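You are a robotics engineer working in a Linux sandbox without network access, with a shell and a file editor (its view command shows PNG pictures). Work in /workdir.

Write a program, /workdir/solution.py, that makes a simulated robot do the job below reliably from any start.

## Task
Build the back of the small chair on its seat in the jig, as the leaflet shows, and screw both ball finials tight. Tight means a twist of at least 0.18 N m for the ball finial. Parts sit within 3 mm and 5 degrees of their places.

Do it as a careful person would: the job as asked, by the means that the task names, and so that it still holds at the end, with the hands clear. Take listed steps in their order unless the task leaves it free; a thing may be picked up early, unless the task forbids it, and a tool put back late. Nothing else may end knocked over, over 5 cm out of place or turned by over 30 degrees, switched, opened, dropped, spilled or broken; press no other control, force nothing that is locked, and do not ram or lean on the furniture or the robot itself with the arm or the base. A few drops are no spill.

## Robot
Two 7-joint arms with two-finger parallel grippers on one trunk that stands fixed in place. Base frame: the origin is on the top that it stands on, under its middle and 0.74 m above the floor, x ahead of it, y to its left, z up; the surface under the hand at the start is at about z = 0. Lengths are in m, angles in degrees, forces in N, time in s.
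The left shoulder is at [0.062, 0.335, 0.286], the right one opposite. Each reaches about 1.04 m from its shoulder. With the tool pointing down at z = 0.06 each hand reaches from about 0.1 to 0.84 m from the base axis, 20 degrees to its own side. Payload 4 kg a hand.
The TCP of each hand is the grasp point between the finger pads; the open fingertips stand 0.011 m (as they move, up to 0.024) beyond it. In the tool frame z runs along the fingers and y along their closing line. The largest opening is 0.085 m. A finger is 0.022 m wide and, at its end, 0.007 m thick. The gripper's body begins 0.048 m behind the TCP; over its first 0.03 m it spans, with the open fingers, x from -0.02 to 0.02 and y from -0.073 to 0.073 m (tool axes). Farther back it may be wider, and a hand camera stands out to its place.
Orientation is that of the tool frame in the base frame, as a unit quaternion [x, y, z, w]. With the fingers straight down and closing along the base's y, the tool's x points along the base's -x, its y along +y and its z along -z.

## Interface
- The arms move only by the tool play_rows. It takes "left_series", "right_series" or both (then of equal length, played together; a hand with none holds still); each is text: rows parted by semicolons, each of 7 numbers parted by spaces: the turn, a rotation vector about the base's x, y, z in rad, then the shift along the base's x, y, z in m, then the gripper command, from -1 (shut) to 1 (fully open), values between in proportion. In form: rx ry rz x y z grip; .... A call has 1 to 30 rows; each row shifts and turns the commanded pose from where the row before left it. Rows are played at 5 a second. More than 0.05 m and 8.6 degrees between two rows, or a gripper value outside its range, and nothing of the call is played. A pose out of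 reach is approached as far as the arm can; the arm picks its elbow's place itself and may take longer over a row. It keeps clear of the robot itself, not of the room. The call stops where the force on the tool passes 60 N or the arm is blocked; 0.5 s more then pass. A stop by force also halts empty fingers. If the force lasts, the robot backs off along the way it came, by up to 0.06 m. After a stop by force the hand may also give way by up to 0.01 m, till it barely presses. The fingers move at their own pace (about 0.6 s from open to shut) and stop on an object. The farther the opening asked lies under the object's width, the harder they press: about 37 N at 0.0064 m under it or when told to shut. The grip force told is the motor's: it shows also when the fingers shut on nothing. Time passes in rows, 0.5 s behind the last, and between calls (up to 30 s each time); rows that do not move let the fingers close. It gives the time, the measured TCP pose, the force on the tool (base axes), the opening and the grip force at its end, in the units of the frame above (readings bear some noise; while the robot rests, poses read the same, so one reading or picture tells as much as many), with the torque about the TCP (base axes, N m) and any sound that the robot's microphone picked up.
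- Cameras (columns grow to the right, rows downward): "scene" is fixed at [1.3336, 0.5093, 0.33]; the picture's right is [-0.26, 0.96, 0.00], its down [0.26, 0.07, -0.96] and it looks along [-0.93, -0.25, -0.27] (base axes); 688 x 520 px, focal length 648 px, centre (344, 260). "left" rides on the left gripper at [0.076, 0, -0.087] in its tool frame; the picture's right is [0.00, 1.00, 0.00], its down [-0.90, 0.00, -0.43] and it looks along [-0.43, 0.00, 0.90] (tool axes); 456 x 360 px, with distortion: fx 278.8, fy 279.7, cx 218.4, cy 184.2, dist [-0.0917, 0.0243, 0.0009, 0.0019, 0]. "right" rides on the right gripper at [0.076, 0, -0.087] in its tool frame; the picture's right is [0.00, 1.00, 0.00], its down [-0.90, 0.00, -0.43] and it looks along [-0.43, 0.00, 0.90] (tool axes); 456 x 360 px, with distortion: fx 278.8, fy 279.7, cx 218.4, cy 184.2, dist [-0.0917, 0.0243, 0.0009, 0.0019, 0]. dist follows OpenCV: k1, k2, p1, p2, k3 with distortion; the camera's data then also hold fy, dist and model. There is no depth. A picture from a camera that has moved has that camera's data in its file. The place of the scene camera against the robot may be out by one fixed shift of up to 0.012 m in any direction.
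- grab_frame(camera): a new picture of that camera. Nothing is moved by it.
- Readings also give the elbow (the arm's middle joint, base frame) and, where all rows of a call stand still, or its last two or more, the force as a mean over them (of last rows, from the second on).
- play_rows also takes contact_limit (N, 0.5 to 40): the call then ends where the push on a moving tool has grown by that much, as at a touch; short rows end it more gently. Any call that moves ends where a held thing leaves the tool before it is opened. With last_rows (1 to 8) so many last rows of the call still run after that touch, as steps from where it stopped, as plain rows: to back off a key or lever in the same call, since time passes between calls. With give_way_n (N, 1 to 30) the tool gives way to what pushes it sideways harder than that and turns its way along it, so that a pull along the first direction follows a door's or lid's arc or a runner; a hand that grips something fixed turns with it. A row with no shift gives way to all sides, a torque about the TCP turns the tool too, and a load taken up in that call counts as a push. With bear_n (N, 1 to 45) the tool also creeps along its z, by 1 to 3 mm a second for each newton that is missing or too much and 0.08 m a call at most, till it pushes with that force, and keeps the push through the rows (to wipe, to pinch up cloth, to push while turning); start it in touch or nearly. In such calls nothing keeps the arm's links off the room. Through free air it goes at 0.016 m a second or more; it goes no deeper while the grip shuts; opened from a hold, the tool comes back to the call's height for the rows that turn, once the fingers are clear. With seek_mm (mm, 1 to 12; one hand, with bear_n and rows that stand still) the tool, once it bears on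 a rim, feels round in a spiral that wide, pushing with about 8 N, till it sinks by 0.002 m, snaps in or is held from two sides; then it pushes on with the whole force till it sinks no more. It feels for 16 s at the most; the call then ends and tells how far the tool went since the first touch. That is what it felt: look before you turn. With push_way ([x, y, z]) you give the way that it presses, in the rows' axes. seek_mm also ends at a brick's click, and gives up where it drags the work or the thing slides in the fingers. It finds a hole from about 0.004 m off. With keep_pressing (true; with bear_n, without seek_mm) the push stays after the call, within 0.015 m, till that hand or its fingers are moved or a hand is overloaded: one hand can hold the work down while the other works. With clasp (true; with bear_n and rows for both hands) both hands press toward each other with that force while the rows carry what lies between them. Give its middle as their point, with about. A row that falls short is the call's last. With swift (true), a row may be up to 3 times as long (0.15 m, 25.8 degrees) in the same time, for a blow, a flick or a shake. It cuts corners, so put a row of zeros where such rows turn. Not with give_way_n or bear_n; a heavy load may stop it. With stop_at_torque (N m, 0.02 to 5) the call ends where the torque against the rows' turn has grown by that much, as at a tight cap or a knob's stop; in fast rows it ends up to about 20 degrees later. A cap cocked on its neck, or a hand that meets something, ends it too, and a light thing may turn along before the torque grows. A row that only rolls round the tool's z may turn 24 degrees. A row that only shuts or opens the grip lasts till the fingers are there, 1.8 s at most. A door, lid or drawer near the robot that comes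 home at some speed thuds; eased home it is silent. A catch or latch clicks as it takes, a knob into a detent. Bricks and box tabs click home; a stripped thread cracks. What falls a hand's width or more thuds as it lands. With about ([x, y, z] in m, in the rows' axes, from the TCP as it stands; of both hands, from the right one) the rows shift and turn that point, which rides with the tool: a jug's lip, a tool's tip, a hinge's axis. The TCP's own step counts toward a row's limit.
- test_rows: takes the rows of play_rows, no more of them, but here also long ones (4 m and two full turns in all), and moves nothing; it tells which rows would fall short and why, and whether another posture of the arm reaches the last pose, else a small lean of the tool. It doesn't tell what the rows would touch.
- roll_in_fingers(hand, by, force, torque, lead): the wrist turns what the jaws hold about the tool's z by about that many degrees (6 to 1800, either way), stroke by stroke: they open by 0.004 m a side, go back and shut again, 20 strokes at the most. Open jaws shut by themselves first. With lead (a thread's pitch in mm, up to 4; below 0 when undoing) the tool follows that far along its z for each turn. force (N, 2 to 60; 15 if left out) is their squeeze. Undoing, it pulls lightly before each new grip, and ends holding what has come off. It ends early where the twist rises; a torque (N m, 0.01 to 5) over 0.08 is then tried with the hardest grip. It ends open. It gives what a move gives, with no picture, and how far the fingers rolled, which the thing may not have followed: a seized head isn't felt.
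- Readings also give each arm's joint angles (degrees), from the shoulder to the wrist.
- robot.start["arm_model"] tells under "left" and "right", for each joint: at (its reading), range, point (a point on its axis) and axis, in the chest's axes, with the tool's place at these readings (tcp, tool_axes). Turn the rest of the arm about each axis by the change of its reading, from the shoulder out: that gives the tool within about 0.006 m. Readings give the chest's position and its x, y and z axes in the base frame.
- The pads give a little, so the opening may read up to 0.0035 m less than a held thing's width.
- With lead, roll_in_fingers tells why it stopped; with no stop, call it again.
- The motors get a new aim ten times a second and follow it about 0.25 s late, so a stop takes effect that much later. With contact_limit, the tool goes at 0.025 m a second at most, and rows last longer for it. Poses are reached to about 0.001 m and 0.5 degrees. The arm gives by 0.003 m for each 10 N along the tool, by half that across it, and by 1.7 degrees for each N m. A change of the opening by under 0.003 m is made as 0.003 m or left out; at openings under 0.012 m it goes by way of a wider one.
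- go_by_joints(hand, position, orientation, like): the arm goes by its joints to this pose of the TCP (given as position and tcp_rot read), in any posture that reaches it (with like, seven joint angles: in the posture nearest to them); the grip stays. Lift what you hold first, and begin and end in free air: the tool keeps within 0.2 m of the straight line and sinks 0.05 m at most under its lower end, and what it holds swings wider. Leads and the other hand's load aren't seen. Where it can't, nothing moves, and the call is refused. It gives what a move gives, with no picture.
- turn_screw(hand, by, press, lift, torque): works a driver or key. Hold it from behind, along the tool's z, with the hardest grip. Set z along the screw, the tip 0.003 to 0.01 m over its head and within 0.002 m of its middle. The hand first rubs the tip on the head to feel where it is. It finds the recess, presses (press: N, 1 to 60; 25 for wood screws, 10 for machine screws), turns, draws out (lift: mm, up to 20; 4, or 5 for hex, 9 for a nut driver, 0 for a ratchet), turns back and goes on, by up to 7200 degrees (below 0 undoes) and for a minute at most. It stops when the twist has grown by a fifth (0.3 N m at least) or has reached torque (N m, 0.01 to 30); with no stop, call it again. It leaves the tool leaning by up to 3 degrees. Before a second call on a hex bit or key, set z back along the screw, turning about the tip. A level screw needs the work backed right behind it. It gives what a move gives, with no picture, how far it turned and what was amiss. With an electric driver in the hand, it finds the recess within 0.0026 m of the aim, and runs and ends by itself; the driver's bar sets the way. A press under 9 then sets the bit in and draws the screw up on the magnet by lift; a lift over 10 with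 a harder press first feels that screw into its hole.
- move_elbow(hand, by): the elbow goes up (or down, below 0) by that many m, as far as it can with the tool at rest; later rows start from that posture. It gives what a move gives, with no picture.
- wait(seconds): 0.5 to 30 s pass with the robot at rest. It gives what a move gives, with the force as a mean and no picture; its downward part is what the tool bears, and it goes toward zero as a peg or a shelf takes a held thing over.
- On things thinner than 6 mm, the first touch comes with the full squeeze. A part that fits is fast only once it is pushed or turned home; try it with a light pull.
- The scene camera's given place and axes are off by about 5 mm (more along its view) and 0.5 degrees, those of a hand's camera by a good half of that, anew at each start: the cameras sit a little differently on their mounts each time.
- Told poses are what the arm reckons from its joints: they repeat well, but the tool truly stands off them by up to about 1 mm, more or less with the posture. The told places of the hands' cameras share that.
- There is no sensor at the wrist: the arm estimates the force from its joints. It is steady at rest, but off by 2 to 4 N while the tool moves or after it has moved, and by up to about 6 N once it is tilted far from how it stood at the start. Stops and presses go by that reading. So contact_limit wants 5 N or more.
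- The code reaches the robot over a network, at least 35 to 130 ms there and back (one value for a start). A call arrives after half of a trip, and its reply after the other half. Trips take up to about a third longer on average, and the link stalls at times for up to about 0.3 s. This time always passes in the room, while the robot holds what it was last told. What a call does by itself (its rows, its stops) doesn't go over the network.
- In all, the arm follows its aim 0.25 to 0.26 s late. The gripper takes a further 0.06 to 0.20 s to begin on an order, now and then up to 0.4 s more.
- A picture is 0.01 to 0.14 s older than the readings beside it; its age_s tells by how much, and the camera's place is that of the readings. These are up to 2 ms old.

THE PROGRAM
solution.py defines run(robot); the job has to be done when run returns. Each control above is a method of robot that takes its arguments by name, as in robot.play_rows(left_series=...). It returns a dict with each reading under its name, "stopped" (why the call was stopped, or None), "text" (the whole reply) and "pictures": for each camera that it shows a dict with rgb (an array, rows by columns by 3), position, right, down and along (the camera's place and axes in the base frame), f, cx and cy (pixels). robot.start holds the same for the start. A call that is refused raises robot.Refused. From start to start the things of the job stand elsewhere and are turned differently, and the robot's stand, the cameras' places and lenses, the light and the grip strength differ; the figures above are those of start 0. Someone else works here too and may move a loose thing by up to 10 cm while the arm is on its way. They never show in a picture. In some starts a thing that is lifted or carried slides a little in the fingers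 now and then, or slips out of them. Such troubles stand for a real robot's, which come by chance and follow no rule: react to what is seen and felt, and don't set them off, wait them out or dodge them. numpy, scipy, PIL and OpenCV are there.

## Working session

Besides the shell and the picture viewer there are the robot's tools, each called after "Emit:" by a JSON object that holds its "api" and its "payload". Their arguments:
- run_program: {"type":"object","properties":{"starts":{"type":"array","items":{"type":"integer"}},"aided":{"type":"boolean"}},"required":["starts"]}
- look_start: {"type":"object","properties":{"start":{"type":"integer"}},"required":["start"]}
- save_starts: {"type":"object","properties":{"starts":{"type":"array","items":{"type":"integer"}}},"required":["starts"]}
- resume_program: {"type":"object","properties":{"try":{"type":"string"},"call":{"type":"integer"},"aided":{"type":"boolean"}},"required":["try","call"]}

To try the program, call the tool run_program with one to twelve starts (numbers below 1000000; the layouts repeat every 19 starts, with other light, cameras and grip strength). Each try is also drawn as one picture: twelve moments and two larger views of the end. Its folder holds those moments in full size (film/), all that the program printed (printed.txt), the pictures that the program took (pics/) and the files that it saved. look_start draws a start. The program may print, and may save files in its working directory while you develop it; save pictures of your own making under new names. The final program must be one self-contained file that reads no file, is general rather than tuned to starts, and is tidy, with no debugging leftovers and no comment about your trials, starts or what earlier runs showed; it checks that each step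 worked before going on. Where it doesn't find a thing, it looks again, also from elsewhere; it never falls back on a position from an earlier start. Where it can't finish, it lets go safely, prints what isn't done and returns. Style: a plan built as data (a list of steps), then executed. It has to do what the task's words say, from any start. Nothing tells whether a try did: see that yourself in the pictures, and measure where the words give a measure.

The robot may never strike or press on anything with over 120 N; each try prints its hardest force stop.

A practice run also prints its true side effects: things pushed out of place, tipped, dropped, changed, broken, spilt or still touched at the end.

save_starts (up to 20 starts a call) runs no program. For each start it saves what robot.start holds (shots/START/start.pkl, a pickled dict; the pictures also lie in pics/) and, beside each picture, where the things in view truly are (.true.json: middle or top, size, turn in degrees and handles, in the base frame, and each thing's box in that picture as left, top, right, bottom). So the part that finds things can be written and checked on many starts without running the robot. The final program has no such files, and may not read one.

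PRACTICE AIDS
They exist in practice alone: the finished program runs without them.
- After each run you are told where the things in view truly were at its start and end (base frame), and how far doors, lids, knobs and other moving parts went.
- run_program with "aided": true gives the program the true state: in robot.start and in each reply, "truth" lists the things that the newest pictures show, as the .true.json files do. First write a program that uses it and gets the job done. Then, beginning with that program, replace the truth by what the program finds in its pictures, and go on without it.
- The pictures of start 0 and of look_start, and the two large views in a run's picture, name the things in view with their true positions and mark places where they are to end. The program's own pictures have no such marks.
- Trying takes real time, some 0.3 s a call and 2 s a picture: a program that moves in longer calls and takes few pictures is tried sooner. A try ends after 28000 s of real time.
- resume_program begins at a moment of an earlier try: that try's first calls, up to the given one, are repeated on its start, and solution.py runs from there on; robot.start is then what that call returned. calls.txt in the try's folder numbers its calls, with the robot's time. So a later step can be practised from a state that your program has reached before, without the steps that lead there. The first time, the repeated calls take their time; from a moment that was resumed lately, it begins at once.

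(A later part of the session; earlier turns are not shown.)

```bash
cd /workdir; cat src/20_kit.py src/30_sight.py
```

```text
def hole(diameter, x, z, y=0.0):
    return ring(diameter / 2, z, x, sides=12) + (0, y, 0)


def place(x, y, z):
    return shift(x * MM, y * MM, z * MM)


def half_turns(count):
    return [turn(Z, 360 * i / count) for i in range(count)]


# A grip: a point on the part's middle line (mm), the closing line, the width there (mm), a cost.
Grip = namedtuple("Grip", "point across width cost")


class Kind:
    """A kind of part. Its z points up in the chair, from its foot; symmetry counts its like turns."""

    def __init__(self, name, solid, symmetry, grips, dark=False):
        self.name, self.solid, self.dark, self.grips = name, solid, dark, [Grip(*grip) for grip in grips]
        self.alike = half_turns(symmetry)
        self.round = symmetry > 4
        self.size = solid.high - solid.low
        self.axis = np.eye(3)[np.argmax(self.size)]
        self.length, self.thickness = self.size.max(), np.sort(self.size)[:2].mean()
        self.ends = solid.middle + np.outer((-0.5, 0.5), self.size * self.axis)
        faces = ConvexHull(solid.corners - solid.middle).equations
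        plumb = -faces[:, :3] * faces[:, 3:]
        self.beds = faces[(plumb @ faces[:, :3].T + faces[:, 3]).max(1) < 1e-5, :3]  # the sides it can lie on


POST = Kind("post", Solid([
    box((-7, 7), (-7, 7), (0, 18)),
    box((-12, 12), (-12, 12), (18, 52)),
    turned((52, 9), (193, 8)), turned((193, 6), (220, 6), (222, 4.5)),
    turned((222, 2.5), (233, 2.5), sides=8)], spacing=3), 4,
    [((0, 0, 38), X, 24, 0)] + [((0, 0, z), across, 17, 2) for z in (75, 110, 150) for across in (X, unit(X + Y))])

SPINDLE = Kind("spindle", Solid([
    turned((0, 3.5), (2, 5), (12, 5)), turned((12, 7.5), (18, 7.5), (23, 6)),
    turned((23, 6), (29, 7), (47, 8.5), (100, 6)), turned((100, 6), (132, 6)),
    turned((132, 4.5), (139, 4.5), (143, 2.5))], spacing=2.5), 24,
    [((0, 0, 116), X, 12, 0), ((0, 0, 85), X, 14, 1.5), ((0, 0, 47), X, 17, 2), ((0, 0, 15), X, 15, 3)])

SPLAT = Kind("splat", Solid([
    board(8, (0, 18.5), (2, 20), (12, 20)), board(8, (12, 24), (16, 24), (25, 15.5)),
    board(8, (25, 15.5), (35, 14)), board(8, (35, 14), (60, 24.5), (78, 28), (97, 24), (110, 13)),
    board(8, (110, 13), (119, 13)), board(8, (119, 13), (127.5, 20), (131, 20)),
    board(8, (131, 15), (139, 15), (143, 12))], spacing=3), 2,
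    [((0, 0, 111), Y, 8, 0), ((0, 0, 78), Y, 8, 1), ((0, 0, 78), X, 56, 1),
     ((0, 0, 129), X, 40, 2), ((0, 0, 14), X, 48, 3)], dark=True)

RAIL = Kind("lower rail", Solid(
    [box((-145, 145), (-15, 15), (0, 20))],
    [(hole(18.8, x, z), facing) for x in (-125, 125) for z, facing in ((20, Z), (0, -Z))]
    + [(hole(10.6, x, 20), Z) for x in (-88, -52, 52, 88)] + [(slot(0, 0, 40.8, 8.8, 20), Z)],
    spacing=4, creased=True), 2,
    [((x, 0, 10), across, width, abs(x) / 30) for x in (0, -35, 35, -70, 70)
     for across, width in ((Y, 30), (Z, 20))])

CREST = Kind("crest rail", Solid(
    [box((-148, 148), (-11, 11), (0, 30)),
     [(x, y, 46 - 16 * (x / 98) ** 2) for x in range(-98, 99, 14) for y in (-11, 11)]],
    [(hole(12.8, x, z), facing) for x in (-125, 125) for z, facing in ((30, Z), (0, -Z))],
    spacing=4, creased=True), 2,
    [((x, 0, 24), Y, 22, abs(x) / 30) for x in (0, -35, 35, -70, 70)] + [((0, 0, 23), Z, 46, 0)])

FINIAL = Kind("finial", Solid([
    turned((0, 10), (5, 10), (8, 7.3)), turned((8, 7.3), (14, 7.3)),
    turned(*[(24 - 13.6 * math.cos(a), 13.6 * math.sin(a)) for a in np.linspace(0.55, 2.95, 9)])],
    spacing=2), 24,
    [((0, 0, 24), X, 27, 0), ((0, 0, 19), Z, 37.5, 6)], dark=True)

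# The jig with the seat in it. Its x runs along the chair's back, its y from the front to the back.
SEAT_TOP = 37
SEAT = [(side * x, y, z) for side in (-1, 1) for z in (12, SEAT_TOP) for x, y in
        [(146, 120), (150, 116)]
        + [(90 + 60 * math.cos(a), -60 - 60 * math.sin(a)) for a in np.linspace(0, math.pi / 2, 7)]]
SEAT_FACE = Solid([[(x, y, SEAT_TOP + (z - SEAT_TOP) / 100) for x, y, z in SEAT]], spacing=1000)
MORTISES = [(slot(x, 95, 14.6, 14.6, SEAT_TOP), Z) for x in (-125, 125)]
JIG = Solid([box((-175, 175), (-145, 145), (0, 12)), SEAT]
            + [box((side * 150.5, side * 170.5), (-60, 100), (12, 24)) for side in (-1, 1)]
            + [box((-80, 80), (side * 120.5, side * 140.5), (12, 24)) for side in (-1, 1)],
            MORTISES, spacing=6)

LIGHT, DARK = [JIG, *(kind.solid for kind in (POST, SPINDLE, RAIL, CREST))], [SPLAT.solid, FINIAL.solid]

RACK = Solid([box((-90, 90), (-95, 95), (0, 24))], spacing=4)
RACK_HOLES = ([(POST, place(x, 65, 6)) for x in (-35, 35)]
              + [(SPINDLE, place(x, 0, 12)) for x in (-66, -22, 22, 66)] + [(SPLAT, place(0, -70, 12))])

LEAFLET = Solid([box((-210, 210), (-96, -93), (0,)) + box((-210, 210), (44, 47), (265,)),
                 box((-210, 210), (-93, 96), (0, 2)),
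                 box((-150, 150), (-90, 90), (2,)) + box((-150, 150), (10,), (200,))], spacing=8)
TABLE = Solid([box((-2000, 2000), (-2000, 2000), (-50, 0))], spacing=4000)
COLUMN = Solid([turned((0, 48), (350, 48), sides=10)], spacing=15)  # the foot of an arm
MAST, ROUND_MAST = (Solid([turned((0, radius), (900, radius), sides=10) + (-30, -15, 0)], spacing=15)
                    for radius in (35, 50))
UNKNOWN = Solid([box((-2000, 2000), (-2000, 2000), (0, 270))], spacing=4000)  # before the first look


# Points on the edges of the open pads in the tool frame, and the ways from their dark to their bright sides.
PAD_EDGES = np.hstack([np.array([np.linspace(start, end, 14)[1:-1] * MM, [way] * 12]) * (1, side, 1)
                       for side in (-1, 1) for start, end, way in (
                           ((10.7, 43.9, 11), (10.7, 43.9, -25.9), Y), ((10.7, 43.9, -25.9), (10.7, 48.9, -25.9), Z),
                           ((10.7, 42.6, 11), (-10.7, 42.6, 11), Z), ((-10.7, 42.6, 11), (-10.7, 42.6, -18), -X))])


def fingertip(width):
    """How far the fingertips stand beyond the TCP at this opening, both in mm."""
    return 24 - 13 * (max(width - 20, 0) / 65) ** 2


@lru_cache(maxsize=None)
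def gripper(width):
    """A hand up to its wrist in the tool frame, at this opening in mm."""
    half, tip = width / 2, fingertip(width)
    finger = [box((-11, 11), (half, half + 7), (tip - 37, tip)),
              box((-13.5, 13.5), (half + 4, half + 12), (tip - 37, tip - 6))
              + box((-13.5, 13.5), (half + 22,), (tip - 32,)),
              box((-20, 20), (half + 4, half + 30), (tip - 39,))
              + box((-20, 20), (8,), (-55,)) + box((-20, 20), (8, 62 + width / 8), (-70, -92))]
    pieces = [np.multiply(piece, (1, side, 1)) for piece in finger for side in (-1, 1)]
    return Solid(pieces + [box((-20, 20), (-30, 30), (-48,)) + box((-36, 36), (-38, 38), (-95,)),
                           box((-54, 0), (-19, 19), (-120, -80)),
                           box((30, 98), (-23, 23), (-118, -78)),
                           box((0, 84), (-46, 46), (-170, -133)),
                           turned((-355, 48), (-135, 48), (-100, 40), sides=10)], spacing=7)


# ---------------------------------------------------------------------------------- sight

CAMERA = frame(Y, (-0.43, 0, 0.903), (0.076, 0, -0.0865))  # in the tool frame


class Mount:
    """A hand camera's faults: how far it sits from its told place, in its own axes, and its colour cast."""

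    def __init__(self):
        self.error, self.cast, self.dusk = np.zeros(6), 0.0, 0.0


def small_move(six):
    return shift(*six[:3]) @ turn(six[3:])


def covered(eye, points, things):
    """Which points are hidden from the eye by these things."""
    hidden = np.zeros(len(points), bool)
    for solid, pose in things:
        hidden |= solid.depth(carry(inverse(pose), eye), (points - eye) @ pose[:3, :3]) < 0.995
    return hidden


class View:
    """A picture, freed of its distortion, with the hands as they stood when it was taken."""

    def __init__(self, picture, mount, tool, hands):
        self.lens = np.array([[picture["f"], 0, picture["cx"]],
                              [0, picture.get("fy", picture["f"]), picture["cy"]], [0, 0, 1.0]])
        self.height, self.width = picture["rgb"].shape[:2]
        source = cv2.initUndistortRectifyMap(self.lens, np.array(picture.get("dist", [0.0] * 5), float),
                                             None, self.lens, (self.width, self.height), cv2.CV_32FC1)
        self.rgb = cv2.remap(np.asarray(picture["rgb"], np.uint8), *source, cv2.INTER_CUBIC,
                             borderMode=cv2.BORDER_REPLICATE)
        red, green, blue = cv2.split(cv2.GaussianBlur(self.rgb.astype(np.float32), (0, 0), 0.7))
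        self.warmth = (red - blue) / (red + blue + 20)
        self.redness = np.log((red + 10) * (blue + 10) / (green + 10) ** 2)
        self.light = np.log((red + green + blue) / 3 + 10)
        self.told = frame(picture["right"], picture["along"], carry(tool, CAMERA[:3, 3]))
        self.mount, self.hands = mount, hands

    @property
    def pose(self):
        return self.told @ small_move(self.mount.error)

    @property
    def wood(self):
        return self.warmth > self.mount.cast + 0.085

    @property
    def blue(self):
        return self.warmth < self.mount.cast - 0.08

    @property
    def dark_wood(self):
        return self.wood & (self.redness > np.median(self.redness[self.blue | ~self.blue.any()]) - 0.03)

    @property
    def white(self):
        return ~self.wood & ~self.blue & (self.light > self.mount.dusk)

    def project(self, points):
        """Pixels of points, and whether they lie in the picture."""
        seen = carry(inverse(self.pose), points) @ self.lens.T
        pixels = seen[..., :2] / np.maximum(seen[..., 2:], 0.01)
        inside = (pixels > 3).all(-1) & (pixels < (self.width - 4, self.height - 4)).all(-1)
        return pixels, inside & (seen[..., 2] > 0.02)

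    def mask(self, things, grow=0):
        """Where these things stand in the picture."""
        mask = np.zeros((self.height, self.width), np.uint8)
        for solid, pose in things:
            for piece in solid.pieces:
                corners = carry(pose, piece)
                if carry(inverse(self.pose), corners)[:, 2].min() > 0.01:
                    outline = cv2.convexHull(np.round(self.project(corners)[0]).astype(np.int32))
                    cv2.fillConvexPoly(mask, outline, 1)
        return (cv2.erode if grow < 0 else cv2.dilate)(mask, np.ones((2 * abs(grow) + 1,) * 2, np.uint8)) > 0

    def contour(self, solid, pose, others):
        """The visible points of a solid's outline and inner edges, their pixels and ways, and which are inner.

        The ways lead out of the solid's picture, or from light into shade.
        """
        eye = carry(inverse(pose), self.pose[:3, 3])
        facing = np.einsum("nij,nj->ni", solid.edges[:, 2:], eye - solid.edges[:, 0]) > 0
        edges = solid.edges[facing[:, 0] != facing[:, 1]]
        lit = edges[:, 2:][facing[facing[:, 0] != facing[:, 1]]] @ pose[2, :3] > 0.7
        rays = edges[:, 0] - eye
        out = unit(np.cross(edges[:, 1], rays))
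        out *= np.sign((out * (edges[:, 2] + edges[:, 3])).sum(1, keepdims=True))
        free = solid.depth(eye, rays + 0.3 * MM * out) > 1 + 4 * MM / np.linalg.norm(rays, axis=1)
        inner = np.vstack([solid.rims, solid.creases])
        bend = inner[:, 2] - inner[:, 3]
        shade = bend * -(bend @ pose[2, :3])[:, None]
        shade[:len(solid.rims)] = np.cross(solid.rims[:, 2], solid.rims[:, 1])
        slant = np.einsum("nij,nj->ni", inner[:, 2:], unit(eye - inner[:, 0])).min(1)
        shown = (slant > np.where(bend.any(1), 0.12, 0.5)) & (np.linalg.norm(shade, axis=1) > 0.7)
        shown &= solid.depth(eye, inner[:, 0] - eye) > 0.99
        points, along = np.vstack([edges[free], inner[shown]])[:, :2].swapaxes(0, 1)
        pixels, inside = self.project(carry(pose, points))
        tangent = self.project(carry(pose, points + MM * along))[0] - pixels
        normals = unit(tangent) @ [[0, 1], [-1, 0]]
        outward = self.project(carry(pose, points + MM * np.vstack([out[free], shade[shown]])))[0] - pixels
        normals *= np.sign((normals * outward).sum(1, keepdims=True))
        keep = inside & ~covered(self.pose[:3, 3], carry(pose, points), [*others, *self.hands])
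        if len(solid.creases):  # a lit face doesn't show against other wood
            columns, rows = np.round(pixels[keep] + 3 * normals[keep]).astype(int).T
            keep[keep] = ~(np.r_[lit[free], [False] * shown.sum()].astype(bool)[keep] & self.wood[rows, columns])
        return points[keep], pixels[keep], normals[keep], np.flatnonzero(keep) >= free.sum()

    def edges_near(self, pixels, normals, inner, reach):
        """For each pixel: how far along its normal the likeliest edge lies, and how sharp that is."""
        steps = np.arange(-reach - 1, reach + 1.01, 0.5)
        spots = (pixels[:, None] + steps[:, None] * normals[:, None]).astype(np.float32)
        sideways = (normals @ [[0, 1], [-1, 0]])[:, None].astype(np.float32)
        warmth, light = (sum(cv2.remap(image, spots + side * sideways, None, cv2.INTER_CUBIC,
                                       borderMode=cv2.BORDER_REPLICATE) for side in (-1, 0, 1)) / 3
                         for image in (self.warmth, self.light))
        cooler, dimmer, shaded = (profile[:, :-2] - profile[:, 2:] for profile in
                                  (warmth, light, np.exp(light - light.mean(1, keepdims=True))))
        sharp = np.where(inner[:, None], 0.3 * np.maximum(shaded, 0), np.maximum(cooler, 0) + 0.3 * np.abs(dimmer))
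        before, here, after = sharp[:, :-2], sharp[:, 1:-1], sharp[:, 2:]
        steps = steps[2:-2]
        peaks = here * ((here >= before) & (here > after))
        best = np.argmax(peaks * np.exp(-(steps / reach) ** 2), axis=1)
        pick = np.arange(len(best)), best
        bend = np.minimum(before[pick] - 2 * here[pick] + after[pick], -1e-6)
        return steps[best] + np.clip(0.25 * (before[pick] - after[pick]) / bend, -0.5, 0.5), peaks[pick]


Fit = namedtuple("Fit", "pose quality count")


def fit(views, solid, start, slack, others=(), about=None, reaches=(6, 4, 3, 2, 2), aim=False):
    """Move a solid till its outline lies on the edges in all views.

    slack tells how far it may be off (three lengths in mm, three angles) in the frame about.
    With aim, the turn of the views' camera on its mount is fitted along with it.
    """
    about = start @ shift(*solid.middle) if about is None else about
    local = inverse(about) @ start
    mount = views[0].mount
    sigma = np.r_[np.multiply(slack[:3], MM), np.radians(slack[3:]), [0.005 * aim] * 3] + 1e-7
    move, errors, sharpness = np.zeros(6), [], []
    for reach in reaches:
        matches = []
        for view in views:
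            points, pixels, normals, inner = view.contour(solid, about @ small_move(move) @ local, others)
            if len(points):
                offsets, sharp = view.edges_near(pixels, normals, inner, reach)
                lines = np.column_stack([normals, -(normals * pixels).sum(1) - offsets]) @ view.lens
                matches.append((view, carry(local, points), lines, sharp))
        if not matches:
            return Fit(start, 0.0, 0)
        for _ in range(3):
            stiffness = np.diag(sigma ** -2)
            pull = stiffness @ np.r_[move, mount.error[3:] * aim]
            errors, sharpness = [], []
            for view, points, lines, sharp in matches:
                into_camera = inverse(view.pose) @ about
                moved = carry(small_move(move), points)
                seen = carry(into_camera, moved)
                error = (lines * seen).sum(1) / seen[:, 2]
                by_camera = lines / seen[:, 2:]
                by_solid = by_camera @ into_camera[:3, :3]
                slope = np.hstack([by_solid, np.cross(moved - move[:3], by_solid), -np.cross(seen, by_camera)])
                weight = np.minimum(sharp / 0.06, 1) ** 2 / (1 + (error / (0.3 * reach)) ** 2) ** 2
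                stiffness += slope.T @ (slope * weight[:, None])
                pull += slope.T @ (weight * error)
                errors.append(error)
                sharpness.append(sharp)
            step = np.linalg.solve(stiffness, pull)
            move -= step[:6]
            mount.error[3:] -= step[6:] * aim
    errors, sharpness = np.concatenate(errors), np.concatenate(sharpness)
    quality = np.mean(np.exp(-(errors / 1.2) ** 2) * np.clip(sharpness / 0.025, 0, 1))
    return Fit(about @ small_move(move) @ local, float(quality), len(errors))


def calibrate(views, jig, slack):
    """Learn how a camera sits: its place from its open fingers, its turn from the jig, which is fitted too."""
    last, light = views[-1], np.mean([view.light for view in views], axis=0)
    tool = last.told @ inverse(CAMERA)
    for step in (1.5 * MM, 0.3 * MM, 0.1 * MM):
        offsets = step * np.array(box(*[range(-8, 9)] * 3))
        sides = carry(tool, [PAD_EDGES[0] + side * max(0.7 * step, 0.45 * MM) * PAD_EDGES[1] for side in (-1, 1)])
        dark, bright = (cv2.remap(light, last.project(side - offsets[:, None] @ last.pose[:3, :3].T)[0].astype(np.float32),
                                  None, cv2.INTER_LINEAR, borderMode=cv2.BORDER_REPLICATE) for side in sides)
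        last.mount.error[:3] += offsets[np.argmax(np.tanh((bright - dark) / 0.3).mean(1))]
        found = fit(views, JIG, jig, slack, reaches=(9, 6, 4, 3, 2, 2), aim=True)
    return found
```

```bash
cd /workdir; cat src/40_hand.py src/50_find.py
```

```text
# ---------------------------------------------------------------------------------- hands

OPEN = 85
SAG = 0.03  # how far a part may slide down in the fingers without touching anything on its way
PITCH = 1.0  # of the studs' thread, in mm
FIRM, PROOF = 0.3, 0.2  # the twist that a finial is given, and the one that it is then tried with, in N m


class Hand:
    """An arm with its gripper and its camera. Openings are in mm."""

    def __init__(self, robot, readings, side):
        self.robot, self.readings, self.side = robot, readings, side
        model = robot.start["arm_model"][side]
        _, shoulder, _, elbow, _, wrist, _ = np.array(model["point"])
        self.shoulder = shoulder + robot.start["chest position"]
        self.upper, self.fore, self.length = np.linalg.norm(
            np.diff([shoulder, elbow, wrist, model["tcp"]], axis=0), axis=1)
        self.stretch = self.upper + self.fore - 0.008
        self.senses = np.sign([model["axis"][0][2], np.dot(model["axis"][6], model["tool_axes"][2])])
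        self.aim, self.opening = self.pose, OPEN
        self.mount = Mount()
        self.load = None

    def read(self, name):
        return np.array(self.readings[f"{self.side}_{name}"], float)

    @property
    def pose(self):
        return shift(*self.read("position")) @ turn(Rotation.from_quat(self.read("tcp_rot")).as_rotvec())

    @property
    def width(self):
        return float(self.read("width")) / MM

    @property
    def solid(self):
        return gripper(round(self.width))

    def wrist(self, poses):
        return poses[..., :3, 3] - self.length * poses[..., :3, 2] - self.shoulder

    def elbow(self, poses):
        """Where the elbow is when it is up, from the shoulder."""
        wrist = self.wrist(poses)
        span = np.linalg.norm(wrist, axis=-1, keepdims=True)
        ahead = np.minimum((self.upper ** 2 - self.fore ** 2 + span ** 2) / (2 * span), self.upper)
        upward = np.cross(unit(wrist), unit(np.cross(Z, wrist)))
        return ahead * unit(wrist) + np.sqrt(self.upper ** 2 - ahead ** 2) * upward

    def wrist_angles(self, poses):
        """With the elbow up: how far the forearm is rolled, the wrist bent and the tool twisted."""
        wrist = self.wrist(poses)
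        side, elbow = unit(np.cross(Z, wrist)), self.elbow(poses)
        forearm = unit(wrist - elbow)
        hinge = unit(np.cross(forearm, poses[..., :3, 2]))
        return np.degrees([np.arccos(np.clip((hinge * side).sum(-1), -1, 1)),
                           np.arccos(np.clip((forearm * poses[..., :3, 2]).sum(-1), -1, 1)),
                           np.arctan2(-(hinge * poses[..., :3, 0]).sum(-1), -(hinge * poses[..., :3, 1]).sum(-1))])

    def ease(self, poses, twist_limit=168):
        """How far inside its limits the arm is at these poses, in degrees or mm; below 0 out of reach."""
        wrist = self.wrist(poses)
        span, out = np.linalg.norm(wrist, axis=-1), np.linalg.norm(wrist[..., :2], axis=-1)
        roll, bend, twist = self.wrist_angles(poses)
        return np.min([(self.stretch - span) / MM, (span - 0.26) / MM, (out - 0.14) / MM,
                       130 - roll, 110 - bend, bend - 12, twist_limit - np.abs(twist)], axis=0)

    def lifted(self, pose, level):
        """The pose raised toward this height, as far as the arm reaches."""
        heights = np.linspace(0, max(level - pose[2, 3], 0), 40)
        return raised(pose, heights[self.ease(raised([pose] * 40, heights), 180) >= 0].max(initial=0))

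    def aloft(self, pose, level):
        """The pose raised to this height, with the tool more upright if the arm doesn't get there otherwise."""
        for share in (0, 0.2, 0.4):
            righted = turn(np.cross(pose[:3, 2], -Z) * share) @ pose
            righted[:3, 3] = pose[:3, 3]
            righted = self.lifted(righted, level)
            if righted[2, 3] > level - 0.01:
                return righted
        return self.lifted(pose, level)

    def unwound(self, path):
        """Whether the last joint stays in its range on this way."""
        twists = np.degrees(np.unwrap(np.radians(self.wrist_angles(np.array([self.aim, *path]))[2])))
        twists += 360 * round((self.senses[1] * self.read("joint angles")[6] - twists[0]) / 360)
        return np.abs(twists).max() < max(174, abs(twists[0]) + 5) and abs(twists[-1]) < 180

    def series(self, poses):
        rows = [(*turn_between(start, end), *(end - start)[:3, 3], 2 * self.opening / OPEN - 1)
                for start, end in zip([self.aim, *poses], poses)]
        return {f"{self.side}_series": "; ".join(" ".join(f"{v:.6f}" for v in row) for row in rows)}

    def reaches(self, path):
        sparse = path[::-math.ceil(len(path) / 30)][::-1]
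        return f"{self.side} hand would fall short" not in self.robot.test_rows(**self.series(sparse))

    def call(self, control, **arguments):
        reply = getattr(self.robot, control)(**arguments)
        self.readings.update(reply)
        return reply

    def agree(self):
        """Bring the reckoned aim as near to the measured pose as the arm follows it."""
        pose = self.pose
        aim = turn(np.clip(turn_between(pose, self.aim), -0.007, 0.007)) @ pose
        aim[:3, 3] = np.clip(self.aim[:3, 3], pose[:3, 3] - 0.8 * MM, pose[:3, 3] + 0.8 * MM)
        self.aim = aim

    def play(self, poses, **options):
        """Go through these poses, one a row. Tells why the robot stopped, if it did."""
        stopped = None
        for first in range(0, len(poses), 30):
            stopped = self.call("play_rows", **self.series(poses[first:first + 30]), **options)["stopped"]
            self.aim = poses[first:first + 30][-1]
            if stopped:
                break
        self.agree()
        if self.load and self.width < 3:
            name = self.load.kind.name
            self.load.lose()
            self.jaws(12)
            raise Slip(f"the {name} slipped out of the fingers")
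        return stopped

    def follow(self, path):
        """Go along a path. Long turns are made in stages, so that the elbow can't swing out far unnoticed."""
        turning = sum(apart(*row)[1] for row in zip(path, path[1:]))
        for stage in np.array_split(path, 1 + int(turning / 80)):
            if np.linalg.norm(self.read("elbow") - self.shoulder - self.elbow(self.pose)) > 0.16:
                self.call("move_elbow", hand=self.side, by=0.3)
            stopped = self.play(stage)
            if stopped:
                break
        if not stopped and 2.5 * MM < apart(self.pose, path[-1])[0] < 15 * MM:
            stopped = self.play(between(self.aim, path[-1]))
        distance, angle = apart(self.pose, path[-1])
        if stopped or distance > 5 * MM or angle > 3:
            raise Setback(f"the {self.side} hand did not arrive: {stopped or 'out of reach'}")

    def move(self, goal, step=0.04):
        self.follow(between(self.aim, goal, step))

    def feel(self, goal, force, step=0.005):
        """Go gently toward the goal. Tells whether something was met on the way."""
        return bool(self.play(between(self.aim, goal, step), contact_limit=force))

    def seek(self):
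        """Feel round on a rim till the load sinks into its hole, and push it home."""
        self.call("play_rows", **self.series([self.aim] * 2), bear_n=10, seek_mm=5, push_way=[0, 0, -1])
        self.aim = self.pose

    def settle(self, goal, point):
        """Work off what is left of the miss at a point of the tool; the arm takes whole mm."""
        for attempt in range(4):
            spin = turn_between(self.pose, goal)
            spin *= (np.abs(spin) > 0.006) * (attempt == 0)
            miss = carry(goal, point) - carry(self.pose, point)
            step = np.round(miss / (1.15 * MM)) * MM * (not spin.any())
            if not (spin.any() or step.any()):
                break
            aim = turn(spin) @ self.aim
            aim[:3, 3] = self.aim[:3, 3] + step
            self.play(between(self.aim, aim))

    def jaws(self, opening):
        if opening != self.opening:
            self.opening = opening
            self.call("play_rows", **self.series([self.aim]))

    def screw(self):
        """Roll what stands between the fingers tight. Tells whether it then bears the proof twist."""
        for _ in range(5):
            reply = self.call("roll_in_fingers", hand=self.side, by=1800, force=15, lead=PITCH, torque=FIRM)
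            self.aim = self.pose
            if reply["stopped"]:
                break
        self.jaws(0)
        return bool(self.play(between(self.aim, self.aim @ turn(Z, 24), angle=1.5), stop_at_torque=PROOF))

    def passes(self, room, poses, margin, sag=0.0):
        """Whether the hand, and its load even if that has slid down by sag, stay clear of the room."""
        return all(room.clear(self.solid, pose, margin) and (not self.load or not sag or all(
            room.clear(self.load.kind.solid, raised(pose @ self.load.local, -drop), margin)
            for drop in (0, sag))) for pose in poses)

    def sweep(self, start, end, windings, curved):
        """Poses on the way from one to the other, straight or in an arc round the shoulder."""
        def swing(degrees):
            return shift(*self.shoulder) @ turn(Z, degrees) @ shift(*-self.shoulder)

        arc = curved * (azimuth(end[:3, 3] - self.shoulder) - azimuth(start[:3, 3] - self.shoulder))
        poses = between(start, swing(-arc) @ end, 0.02, 4.0, windings, 1 + int(abs(arc) / 2))
        return [swing(arc * (i + 1) / len(poses)) @ pose for i, pose in enumerate(poses)]

    def sunk(self, track, room, start, end):
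        """A track let down as far as is safe between these heights of its ends, so that a slip is no long fall."""
        def low(pose):
            lower = (raised(pose, -drop) for drop in np.arange(0.015, pose[2, 3] - min(start, end), 0.015))
            return [pose, *itertools.takewhile(lambda each: self.ease(each, 180) > 0
                                               and self.passes(room, [each], 12 * MM, SAG), lower)][-1][2, 3]

        needs = ndimage.maximum_filter1d([start, *map(low, track), end], 3)[1:-1]
        heights = np.minimum(np.maximum.accumulate(needs), np.maximum.accumulate(needs[::-1])[::-1])
        return [raised(pose, min(height - pose[2, 3], 0)) for pose, height in zip(track, heights)]

    def ways(self, goal, room, leave, come):
        """Free ways to the goal, the lowest first: up, across and down, with these shifts at the corners."""
        start, step = self.aim, 0.024 if self.load else 0.048
        for level in np.arange(min(start[2, 3], goal[2, 3]), 0.6, 0.03):
            up, down = self.lifted(start, level), self.lifted(goal, level)
            first = between(up, self.aloft(leave @ up, level), 0.02)
            last = between(down, self.aloft(come @ down, level), 0.02)[::-1]
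            if not (self.passes(room, [last[0], first[-1]], 12 * MM, SAG)
                    and self.passes(room, [*last, *first], 5 * MM, SAG)):
                continue
            for curved, windings in itertools.product((not self.load, bool(self.load)), (0, 1, -1)):
                across = self.sweep(first[-1], last[0], windings, curved)
                if not self.unwound(across) or not (curved or self.ease(np.array(across), 180).min() > 0):
                    continue
                across = [self.lifted(pose, level) for pose in across]
                if self.passes(room, across, 12 * MM, SAG):
                    track = [up, first[-1], *across[1:-1:2], last[0], down]
                    if self.load:
                        track = self.sunk([up, *first, *across, *last, down], room, start[2, 3], goal[2, 3])
                    stops = [start, *track, goal]
                    yield [pose for leg in zip(stops, stops[1:]) if max(apart(*leg)) > 1e-4
                           for pose in between(*leg, step, 8.4)]
                    break

    def go(self, goal, room, doglegs=False):
        """Take the first free way that the arm can follow. Tells whether there was one."""
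        distance, angle = apart(self.pose, goal)
        if distance < 2 * MM and angle < 1:
            return True
        ways = itertools.islice(self.ways(goal, room, shift(), shift()), 3)
        if doglegs:
            legs = [shift(*0.12 * heading(bearing)) for bearing in range(0, 360, 30)]
            ways = (way for ends in [(shift(), leg) for leg in legs] + [(leg, shift()) for leg in legs]
                    for way in itertools.islice(self.ways(goal, room, *ends), 1))
        way = next(filter(self.reaches, ways), None)
        if way:
            self.follow(way)
        return bool(way)

    def home(self, bearing):
        return shift(*self.shoulder[:2], 0.44) @ turn(Z, bearing) @ shift(0.38) @ turn(X, 180)

    def unwind(self, room):
        """Go up high, and there by the joints to the posture with the elbow up."""
        bearing = np.clip(azimuth(self.wrist(self.aim)), -55, 55)
        home = self.home(bearing)
        if not self.go(home, room):
            self.play(between(self.aim, self.lifted(self.aim, 0.44)))
        with suppress(self.robot.Refused):
            self.call("go_by_joints", hand=self.side, position=home[:3, 3].tolist(),
                      orientation=Rotation.from_matrix(home[:3, :3]).as_quat().tolist(),
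                      like=[float(self.senses[0] * bearing), 10, 0, 70, 0, 100, 0])
            self.aim = home
            self.agree()

    def viewpoints(self, points, distance, room, things, earlier, whim):
        """Poses from which the camera sees these points, and not as the earlier views did; the best first.

        whim lets chance have a say, so that a repeated look comes from elsewhere.
        """
        middle, options = points.mean(0), []
        sight = unit((-0.26, 0, 0.97))
        for bearing, tilt, farther in itertools.product(range(0, 360, 30), (35, 20, 0, -20, -45), (0, 0.07, 0.15)):
            pose = turn(Z, bearing) @ turn(Y, 180 - tilt)
            pose[:3, 3] = middle - pose[:3, :3] @ (CAMERA[:3, 3] + (distance + farther) * sight)
            if self.ease(pose) < 8 or abs(azimuth(self.wrist(pose))) > 82 or not self.passes(room, [pose], 25 * MM):
                continue
            eye = pose @ CAMERA
            seen = carry(inverse(eye), points)
            across, down = (seen[:, :2] / seen[:, 2:]).T
            shown = (abs(across) < 0.72) & (down > -0.6) & ((down < 0.14) | (abs(across) < 0.25))
            shown &= ~covered(eye[:3, 3], points, things)
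            fresh = min([np.linalg.norm(unit(middle - eye[:3, 3]) - unit(middle - view.pose[:3, 3]))
                         for view in earlier] + [0.9])
            effort = apart(self.aim, pose)[1] / 900 + abs(tilt) / 400 + 4 * farther
            options.append((2 * shown.mean() + fresh - effort + whim * RANDOM.random(), pose))
        return [pose for _, pose in sorted(options, key=lambda option: -option[0])]
# -------------------------------------------------------------------------------- finding

def lattice(middle, half, heights, cell):
    steps = np.arange(-half, half, cell)
    return np.stack(np.meshgrid(middle[0] + steps, middle[1] + steps, heights, indexing="ij"), -1)


def votes(views, rate, points):
    """How the views rate the pixels of these points, summed. A hand has no vote."""
    total = np.zeros(points.shape[:-1], np.float32)
    for view in views:
        pixels, inside = view.project(points)
        columns, rows = np.round(pixels[inside]).astype(int).T
        total[inside] += (rate(view) * ~view.mask(view.hands, 3))[rows, columns]
    return total


def find_table(views):
    """The space over the table, which is the hull of the largest blue patch."""
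    views[0].mount.cast = np.percentile([view.warmth for view in views], 10) + 0.185
    views[0].mount.dusk = np.median(np.concatenate([view.light[view.blue] for view in views])) + 0.15
    points = lattice(np.mean([view.pose[:3, 3] for view in views], axis=0), 1.0, [0.0], 0.01)[:, :, 0]
    blue = votes(views, lambda view: 1.5 * view.blue - 0.5, points) > 0
    labels, _ = ndimage.label(ndimage.binary_closing(blue, iterations=2))
    patch = points[labels == 1 + np.argmax(np.bincount(labels.ravel(), minlength=2)[1:])] / MM
    if len(patch) < 100:
        raise Setback("the table is not in view")
    return Solid([np.vstack([patch - 50 * Z, patch + 300 * Z])], spacing=1000)


def find_footprint(views, solid, height, shows, table, depth=np.inf):
    """The pose at which a solid's footprint, up to this depth behind its front, stands out best from the table."""
    cell, half = 5 * MM, solid.high[:2]
    points = lattice(table.middle, max(table.high - table.middle), [height], cell)[:, :, 0]
    seen = np.clip(votes(views, lambda view: 1.0 * shows(view) - view.blue, points), -1, 1)
    seen *= table.within(points.reshape(-1, 3), 0).reshape(seen.shape)
    around = lattice((0, 0), cell * round(np.hypot(*half) / cell + 6), [0.0], cell)[:, :, 0]
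    best = (-np.inf, None)
    for yaw in range(0, 360, 2):
        local = carry(turn(Z, -yaw), around)[..., :2]
        beyond = np.where(local[..., 1] + half[1] < depth, (np.abs(local) - half).max(-1), np.inf)
        core, rim = (beyond < 0) & (beyond > -0.04), (beyond > 0) & (beyond < 0.02)
        match = cv2.filter2D(seen, -1, core / core.sum() - rim / rim.sum(), borderType=cv2.BORDER_CONSTANT)
        x, y, _ = points[np.unravel_index(np.argmax(match), match.shape)]
        best = max(best, (match.max(), shift(x, y) @ turn(Z, yaw)), key=lambda option: option[0])
    return best[1]


def find_lumps(views, kind, points, table, things):
    """Clouds of the points at which the views agree on unknown wood of this kind's colour, the largest first."""
    def shows(view):
        return view.dark_wood if kind.dark else view.wood & ~view.dark_wood

    alike = [(solid, pose) for solid, pose in things if solid is LEAFLET or solid in (DARK if kind.dark else LIGHT)]
    rating = votes(views, lambda view: shows(view) & ~view.mask(alike, 3), points)
    filled = rating > 1.2
    spots, rating = points[filled], rating[filled]
    for view in views:
        rating -= 1.5 * votes([view], lambda _: ~shows(view), spots) * ~covered(view.pose[:3, 3], spots, things)
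    filled[filled] = (rating > 1.2) & table.within(spots, -5 * MM) & ~inside(things, spots, 0)
    labels, count = ndimage.label(ndimage.binary_dilation(filled))
    lumps = [points[filled & (labels == label)] for label in range(1, count + 1)]
    return sorted((lump for lump in lumps if len(lump) > 8), key=len, reverse=True)[:8]


def ridge_rating(view, kind, jig, things):
    """A function that tells for rods, given by their ends, how well they stand out from what is beside them.

    A round rod shows warmer than flat wood does. Of a rail, the shaded side that faces the camera shows.
    """
    square = bool(kind.axis[0])
    tint = -0.12 * view.light if square else view.warmth - 0.5 * view.redness + 0.1 * view.light
    tint, wood = cv2.GaussianBlur(tint, (0, 0), 1.2), view.wood | square & ~view.blue
    known = (view.mask([thing for thing in things if thing[0] in LIGHT and thing[0] is not JIG], 2)
             | view.mask([(JIG, jig)], 2) & ~view.mask([(SEAT_FACE, jig)], -2))
    weight = np.where(known, 0.55, 1) * ~view.mask([*view.hands, *(each for each in things if each[0] is LEAFLET)], 2)
    weight[[0, -1]] = weight[:, [0, -1]] = 0

    def pixels(rods):
        line = np.linspace(*view.project(rods)[0].swapaxes(0, 1), 17)[1::2]
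        return tuple(np.clip(np.round(line).astype(int), 0, (view.width - 1, view.height - 1)).T[::-1])

    def rate(rods):
        way, sight = unit(rods[:, 1] - rods[:, 0]), unit(view.pose[:3, 3] - rods.mean(1))
        aside = np.cross(way, sight)
        offsets = [0 * aside, 0.76 * unit(aside), -0.76 * unit(aside)]
        if square:
            near = unit(np.cross(way, Z))
            near *= np.sign((near * sight).sum(1, keepdims=True))
            offsets = [0.5 * near, 0 * near + 0.5 * Z, 0.9 * near - 0.5 * Z]
        on, left, right = (pixels(rods + kind.thickness * offset[:, None]) for offset in offsets)
        ridge = np.where(wood[on], np.clip((tint[on] - np.maximum(tint[left], tint[right])) / 0.04, -0.6, 1), -2)
        return (ridge * weight[on]).mean(1) * np.linalg.norm(aside, axis=1)

    return rate


def find_rods(views, kind, spot, jig, things):
    """The ends of a long light part that lies or leans near a spot, even on wood: the best of many draws."""
    ratings = [ridge_rating(view, kind, jig, things) for view in views]
    floors = RANDOM.choice([0, 12, 24, SEAT_TOP, SEAT_TOP, 80, 91], (800000, 1)) * MM
    feet = (spot + RANDOM.uniform(-0.27, 0.27, (len(floors), 3))) * (1, 1, 0) + floors * Z
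    feet = feet[inside(things, feet, 2 * MM)] + kind.thickness / 2 * Z
    ways = RANDOM.normal(size=feet.shape)
    ways[:, 2] = np.abs(ways[:, 2]) * RANDOM.choice([0, 0.2, 0.7, 3], len(ways))
    for kept, jitter in ((6000, 5 * MM), (2000, 4 * MM), (500, 2.5 * MM), (100, 1.5 * MM), (10, 0)):
        rods = np.stack([feet, feet + kind.length * unit(ways)], 1)
        for share in (0.1, 0.5, 0.9):
            rods = rods[~inside(things, (1 - share, share) @ rods, 0)]
        rods = rods[np.argsort(-sum(rate(rods) for rate in ratings))]
        distinct = np.unique(np.round(rods.mean(1) / (0.04 - 6 * jitter)), axis=0, return_index=True)[1]
        rods = rods[np.sort(distinct)[:kept]]
        feet, tops = np.repeat(rods, 120000 // kept, axis=0).swapaxes(0, 1)
        ways = tops - feet + 2 * jitter * RANDOM.normal(size=feet.shape)
        slide = 3 * unit(ways) * RANDOM.normal(size=(len(feet), 1))
        feet = feet + jitter * (RANDOM.normal(size=feet.shape) + slide) * (1, 1, 0)
    return list(rods)


def plausible(kind, found, things):
    """Whether a fit leaves the part's middle outside of all that is known."""
    core = carry(found.pose, np.linspace(*kind.ends, 11)[3:8])
    return not inside(things, core, -MM).any()


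def likenesses(kind, pose):
    """The poses that take up much the same room: rolled about the long axis, end for end, or a rail slid along."""
    middle = shift(*kind.solid.middle)
    rolls = [0] if kind.round else range(0, 360, 90) if kind.axis[0] else range(0, 360 // len(kind.alike), 45)
    changes = [place(x, 0, 0) for x in (0, -11, 11)] if kind.axis[0] else [shift(), turn(X, 180)]
    return [pose @ middle @ change @ turn(kind.axis, roll) @ inverse(middle) for change in changes for roll in rolls]


def poses_in(kind, lump):
    """The poses in which a part of this kind might make up a lump."""
    middle = lump.mean(0)
    along = np.linalg.svd(lump - middle, full_matrices=False)[2][0]
    low, high = np.percentile((lump - middle) @ along, (0.5, 99.5))
    spare = kind.length - (high - low)
    if not -0.11 < spare < 0.6 * kind.length:
        return []
    if kind is FINIAL:
        lines = [(middle, direction) for direction in (Z, *map(heading, range(0, 180, 30)))]
    else:
        slides = (0, -spare / 2, spare / 2) if abs(spare) > 0.015 else (0,)
        lines = [(middle + along * ((low + high) / 2 + slide), along) for slide in slides]
    poses = []
    for centre, direction in lines:
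        level = np.cross(Z + 0.01 * X, direction)
        pose = frame(direction, np.cross(direction, level), centre) if kind.axis[0] else frame(level, direction, centre)
        poses += likenesses(kind, pose @ shift(*-kind.solid.middle))
    return poses


def bedded(kind, pose):
    """The nearest pose in which a part lies on the table or the seat: flat on a side, if it nearly does."""
    sides = kind.beds @ pose[:3, :3].T
    tip = np.cross(sides[np.argmin(sides[:, 2])], -Z)
    middle = shift(*carry(pose, kind.solid.middle))
    flat = middle @ turn(tip * (np.linalg.norm(tip) < 0.06)) @ inverse(middle) @ pose
    lowest = carry(flat, kind.solid.corners)[:, 2].min()
    return raised(flat, min(-lowest, SEAT_TOP * MM - lowest, key=abs))


def merit(found):
    return found.count * (found.quality - 0.45)


def best_fit(views, solid, guesses, slack, others, about=None, reaches=(9, 6, 4, 3, 2, 2)):
    return max((fit(views, solid, guess, slack, others, about, reaches) for guess in guesses),
               key=merit, default=Fit(None, 0.0, 0))
```

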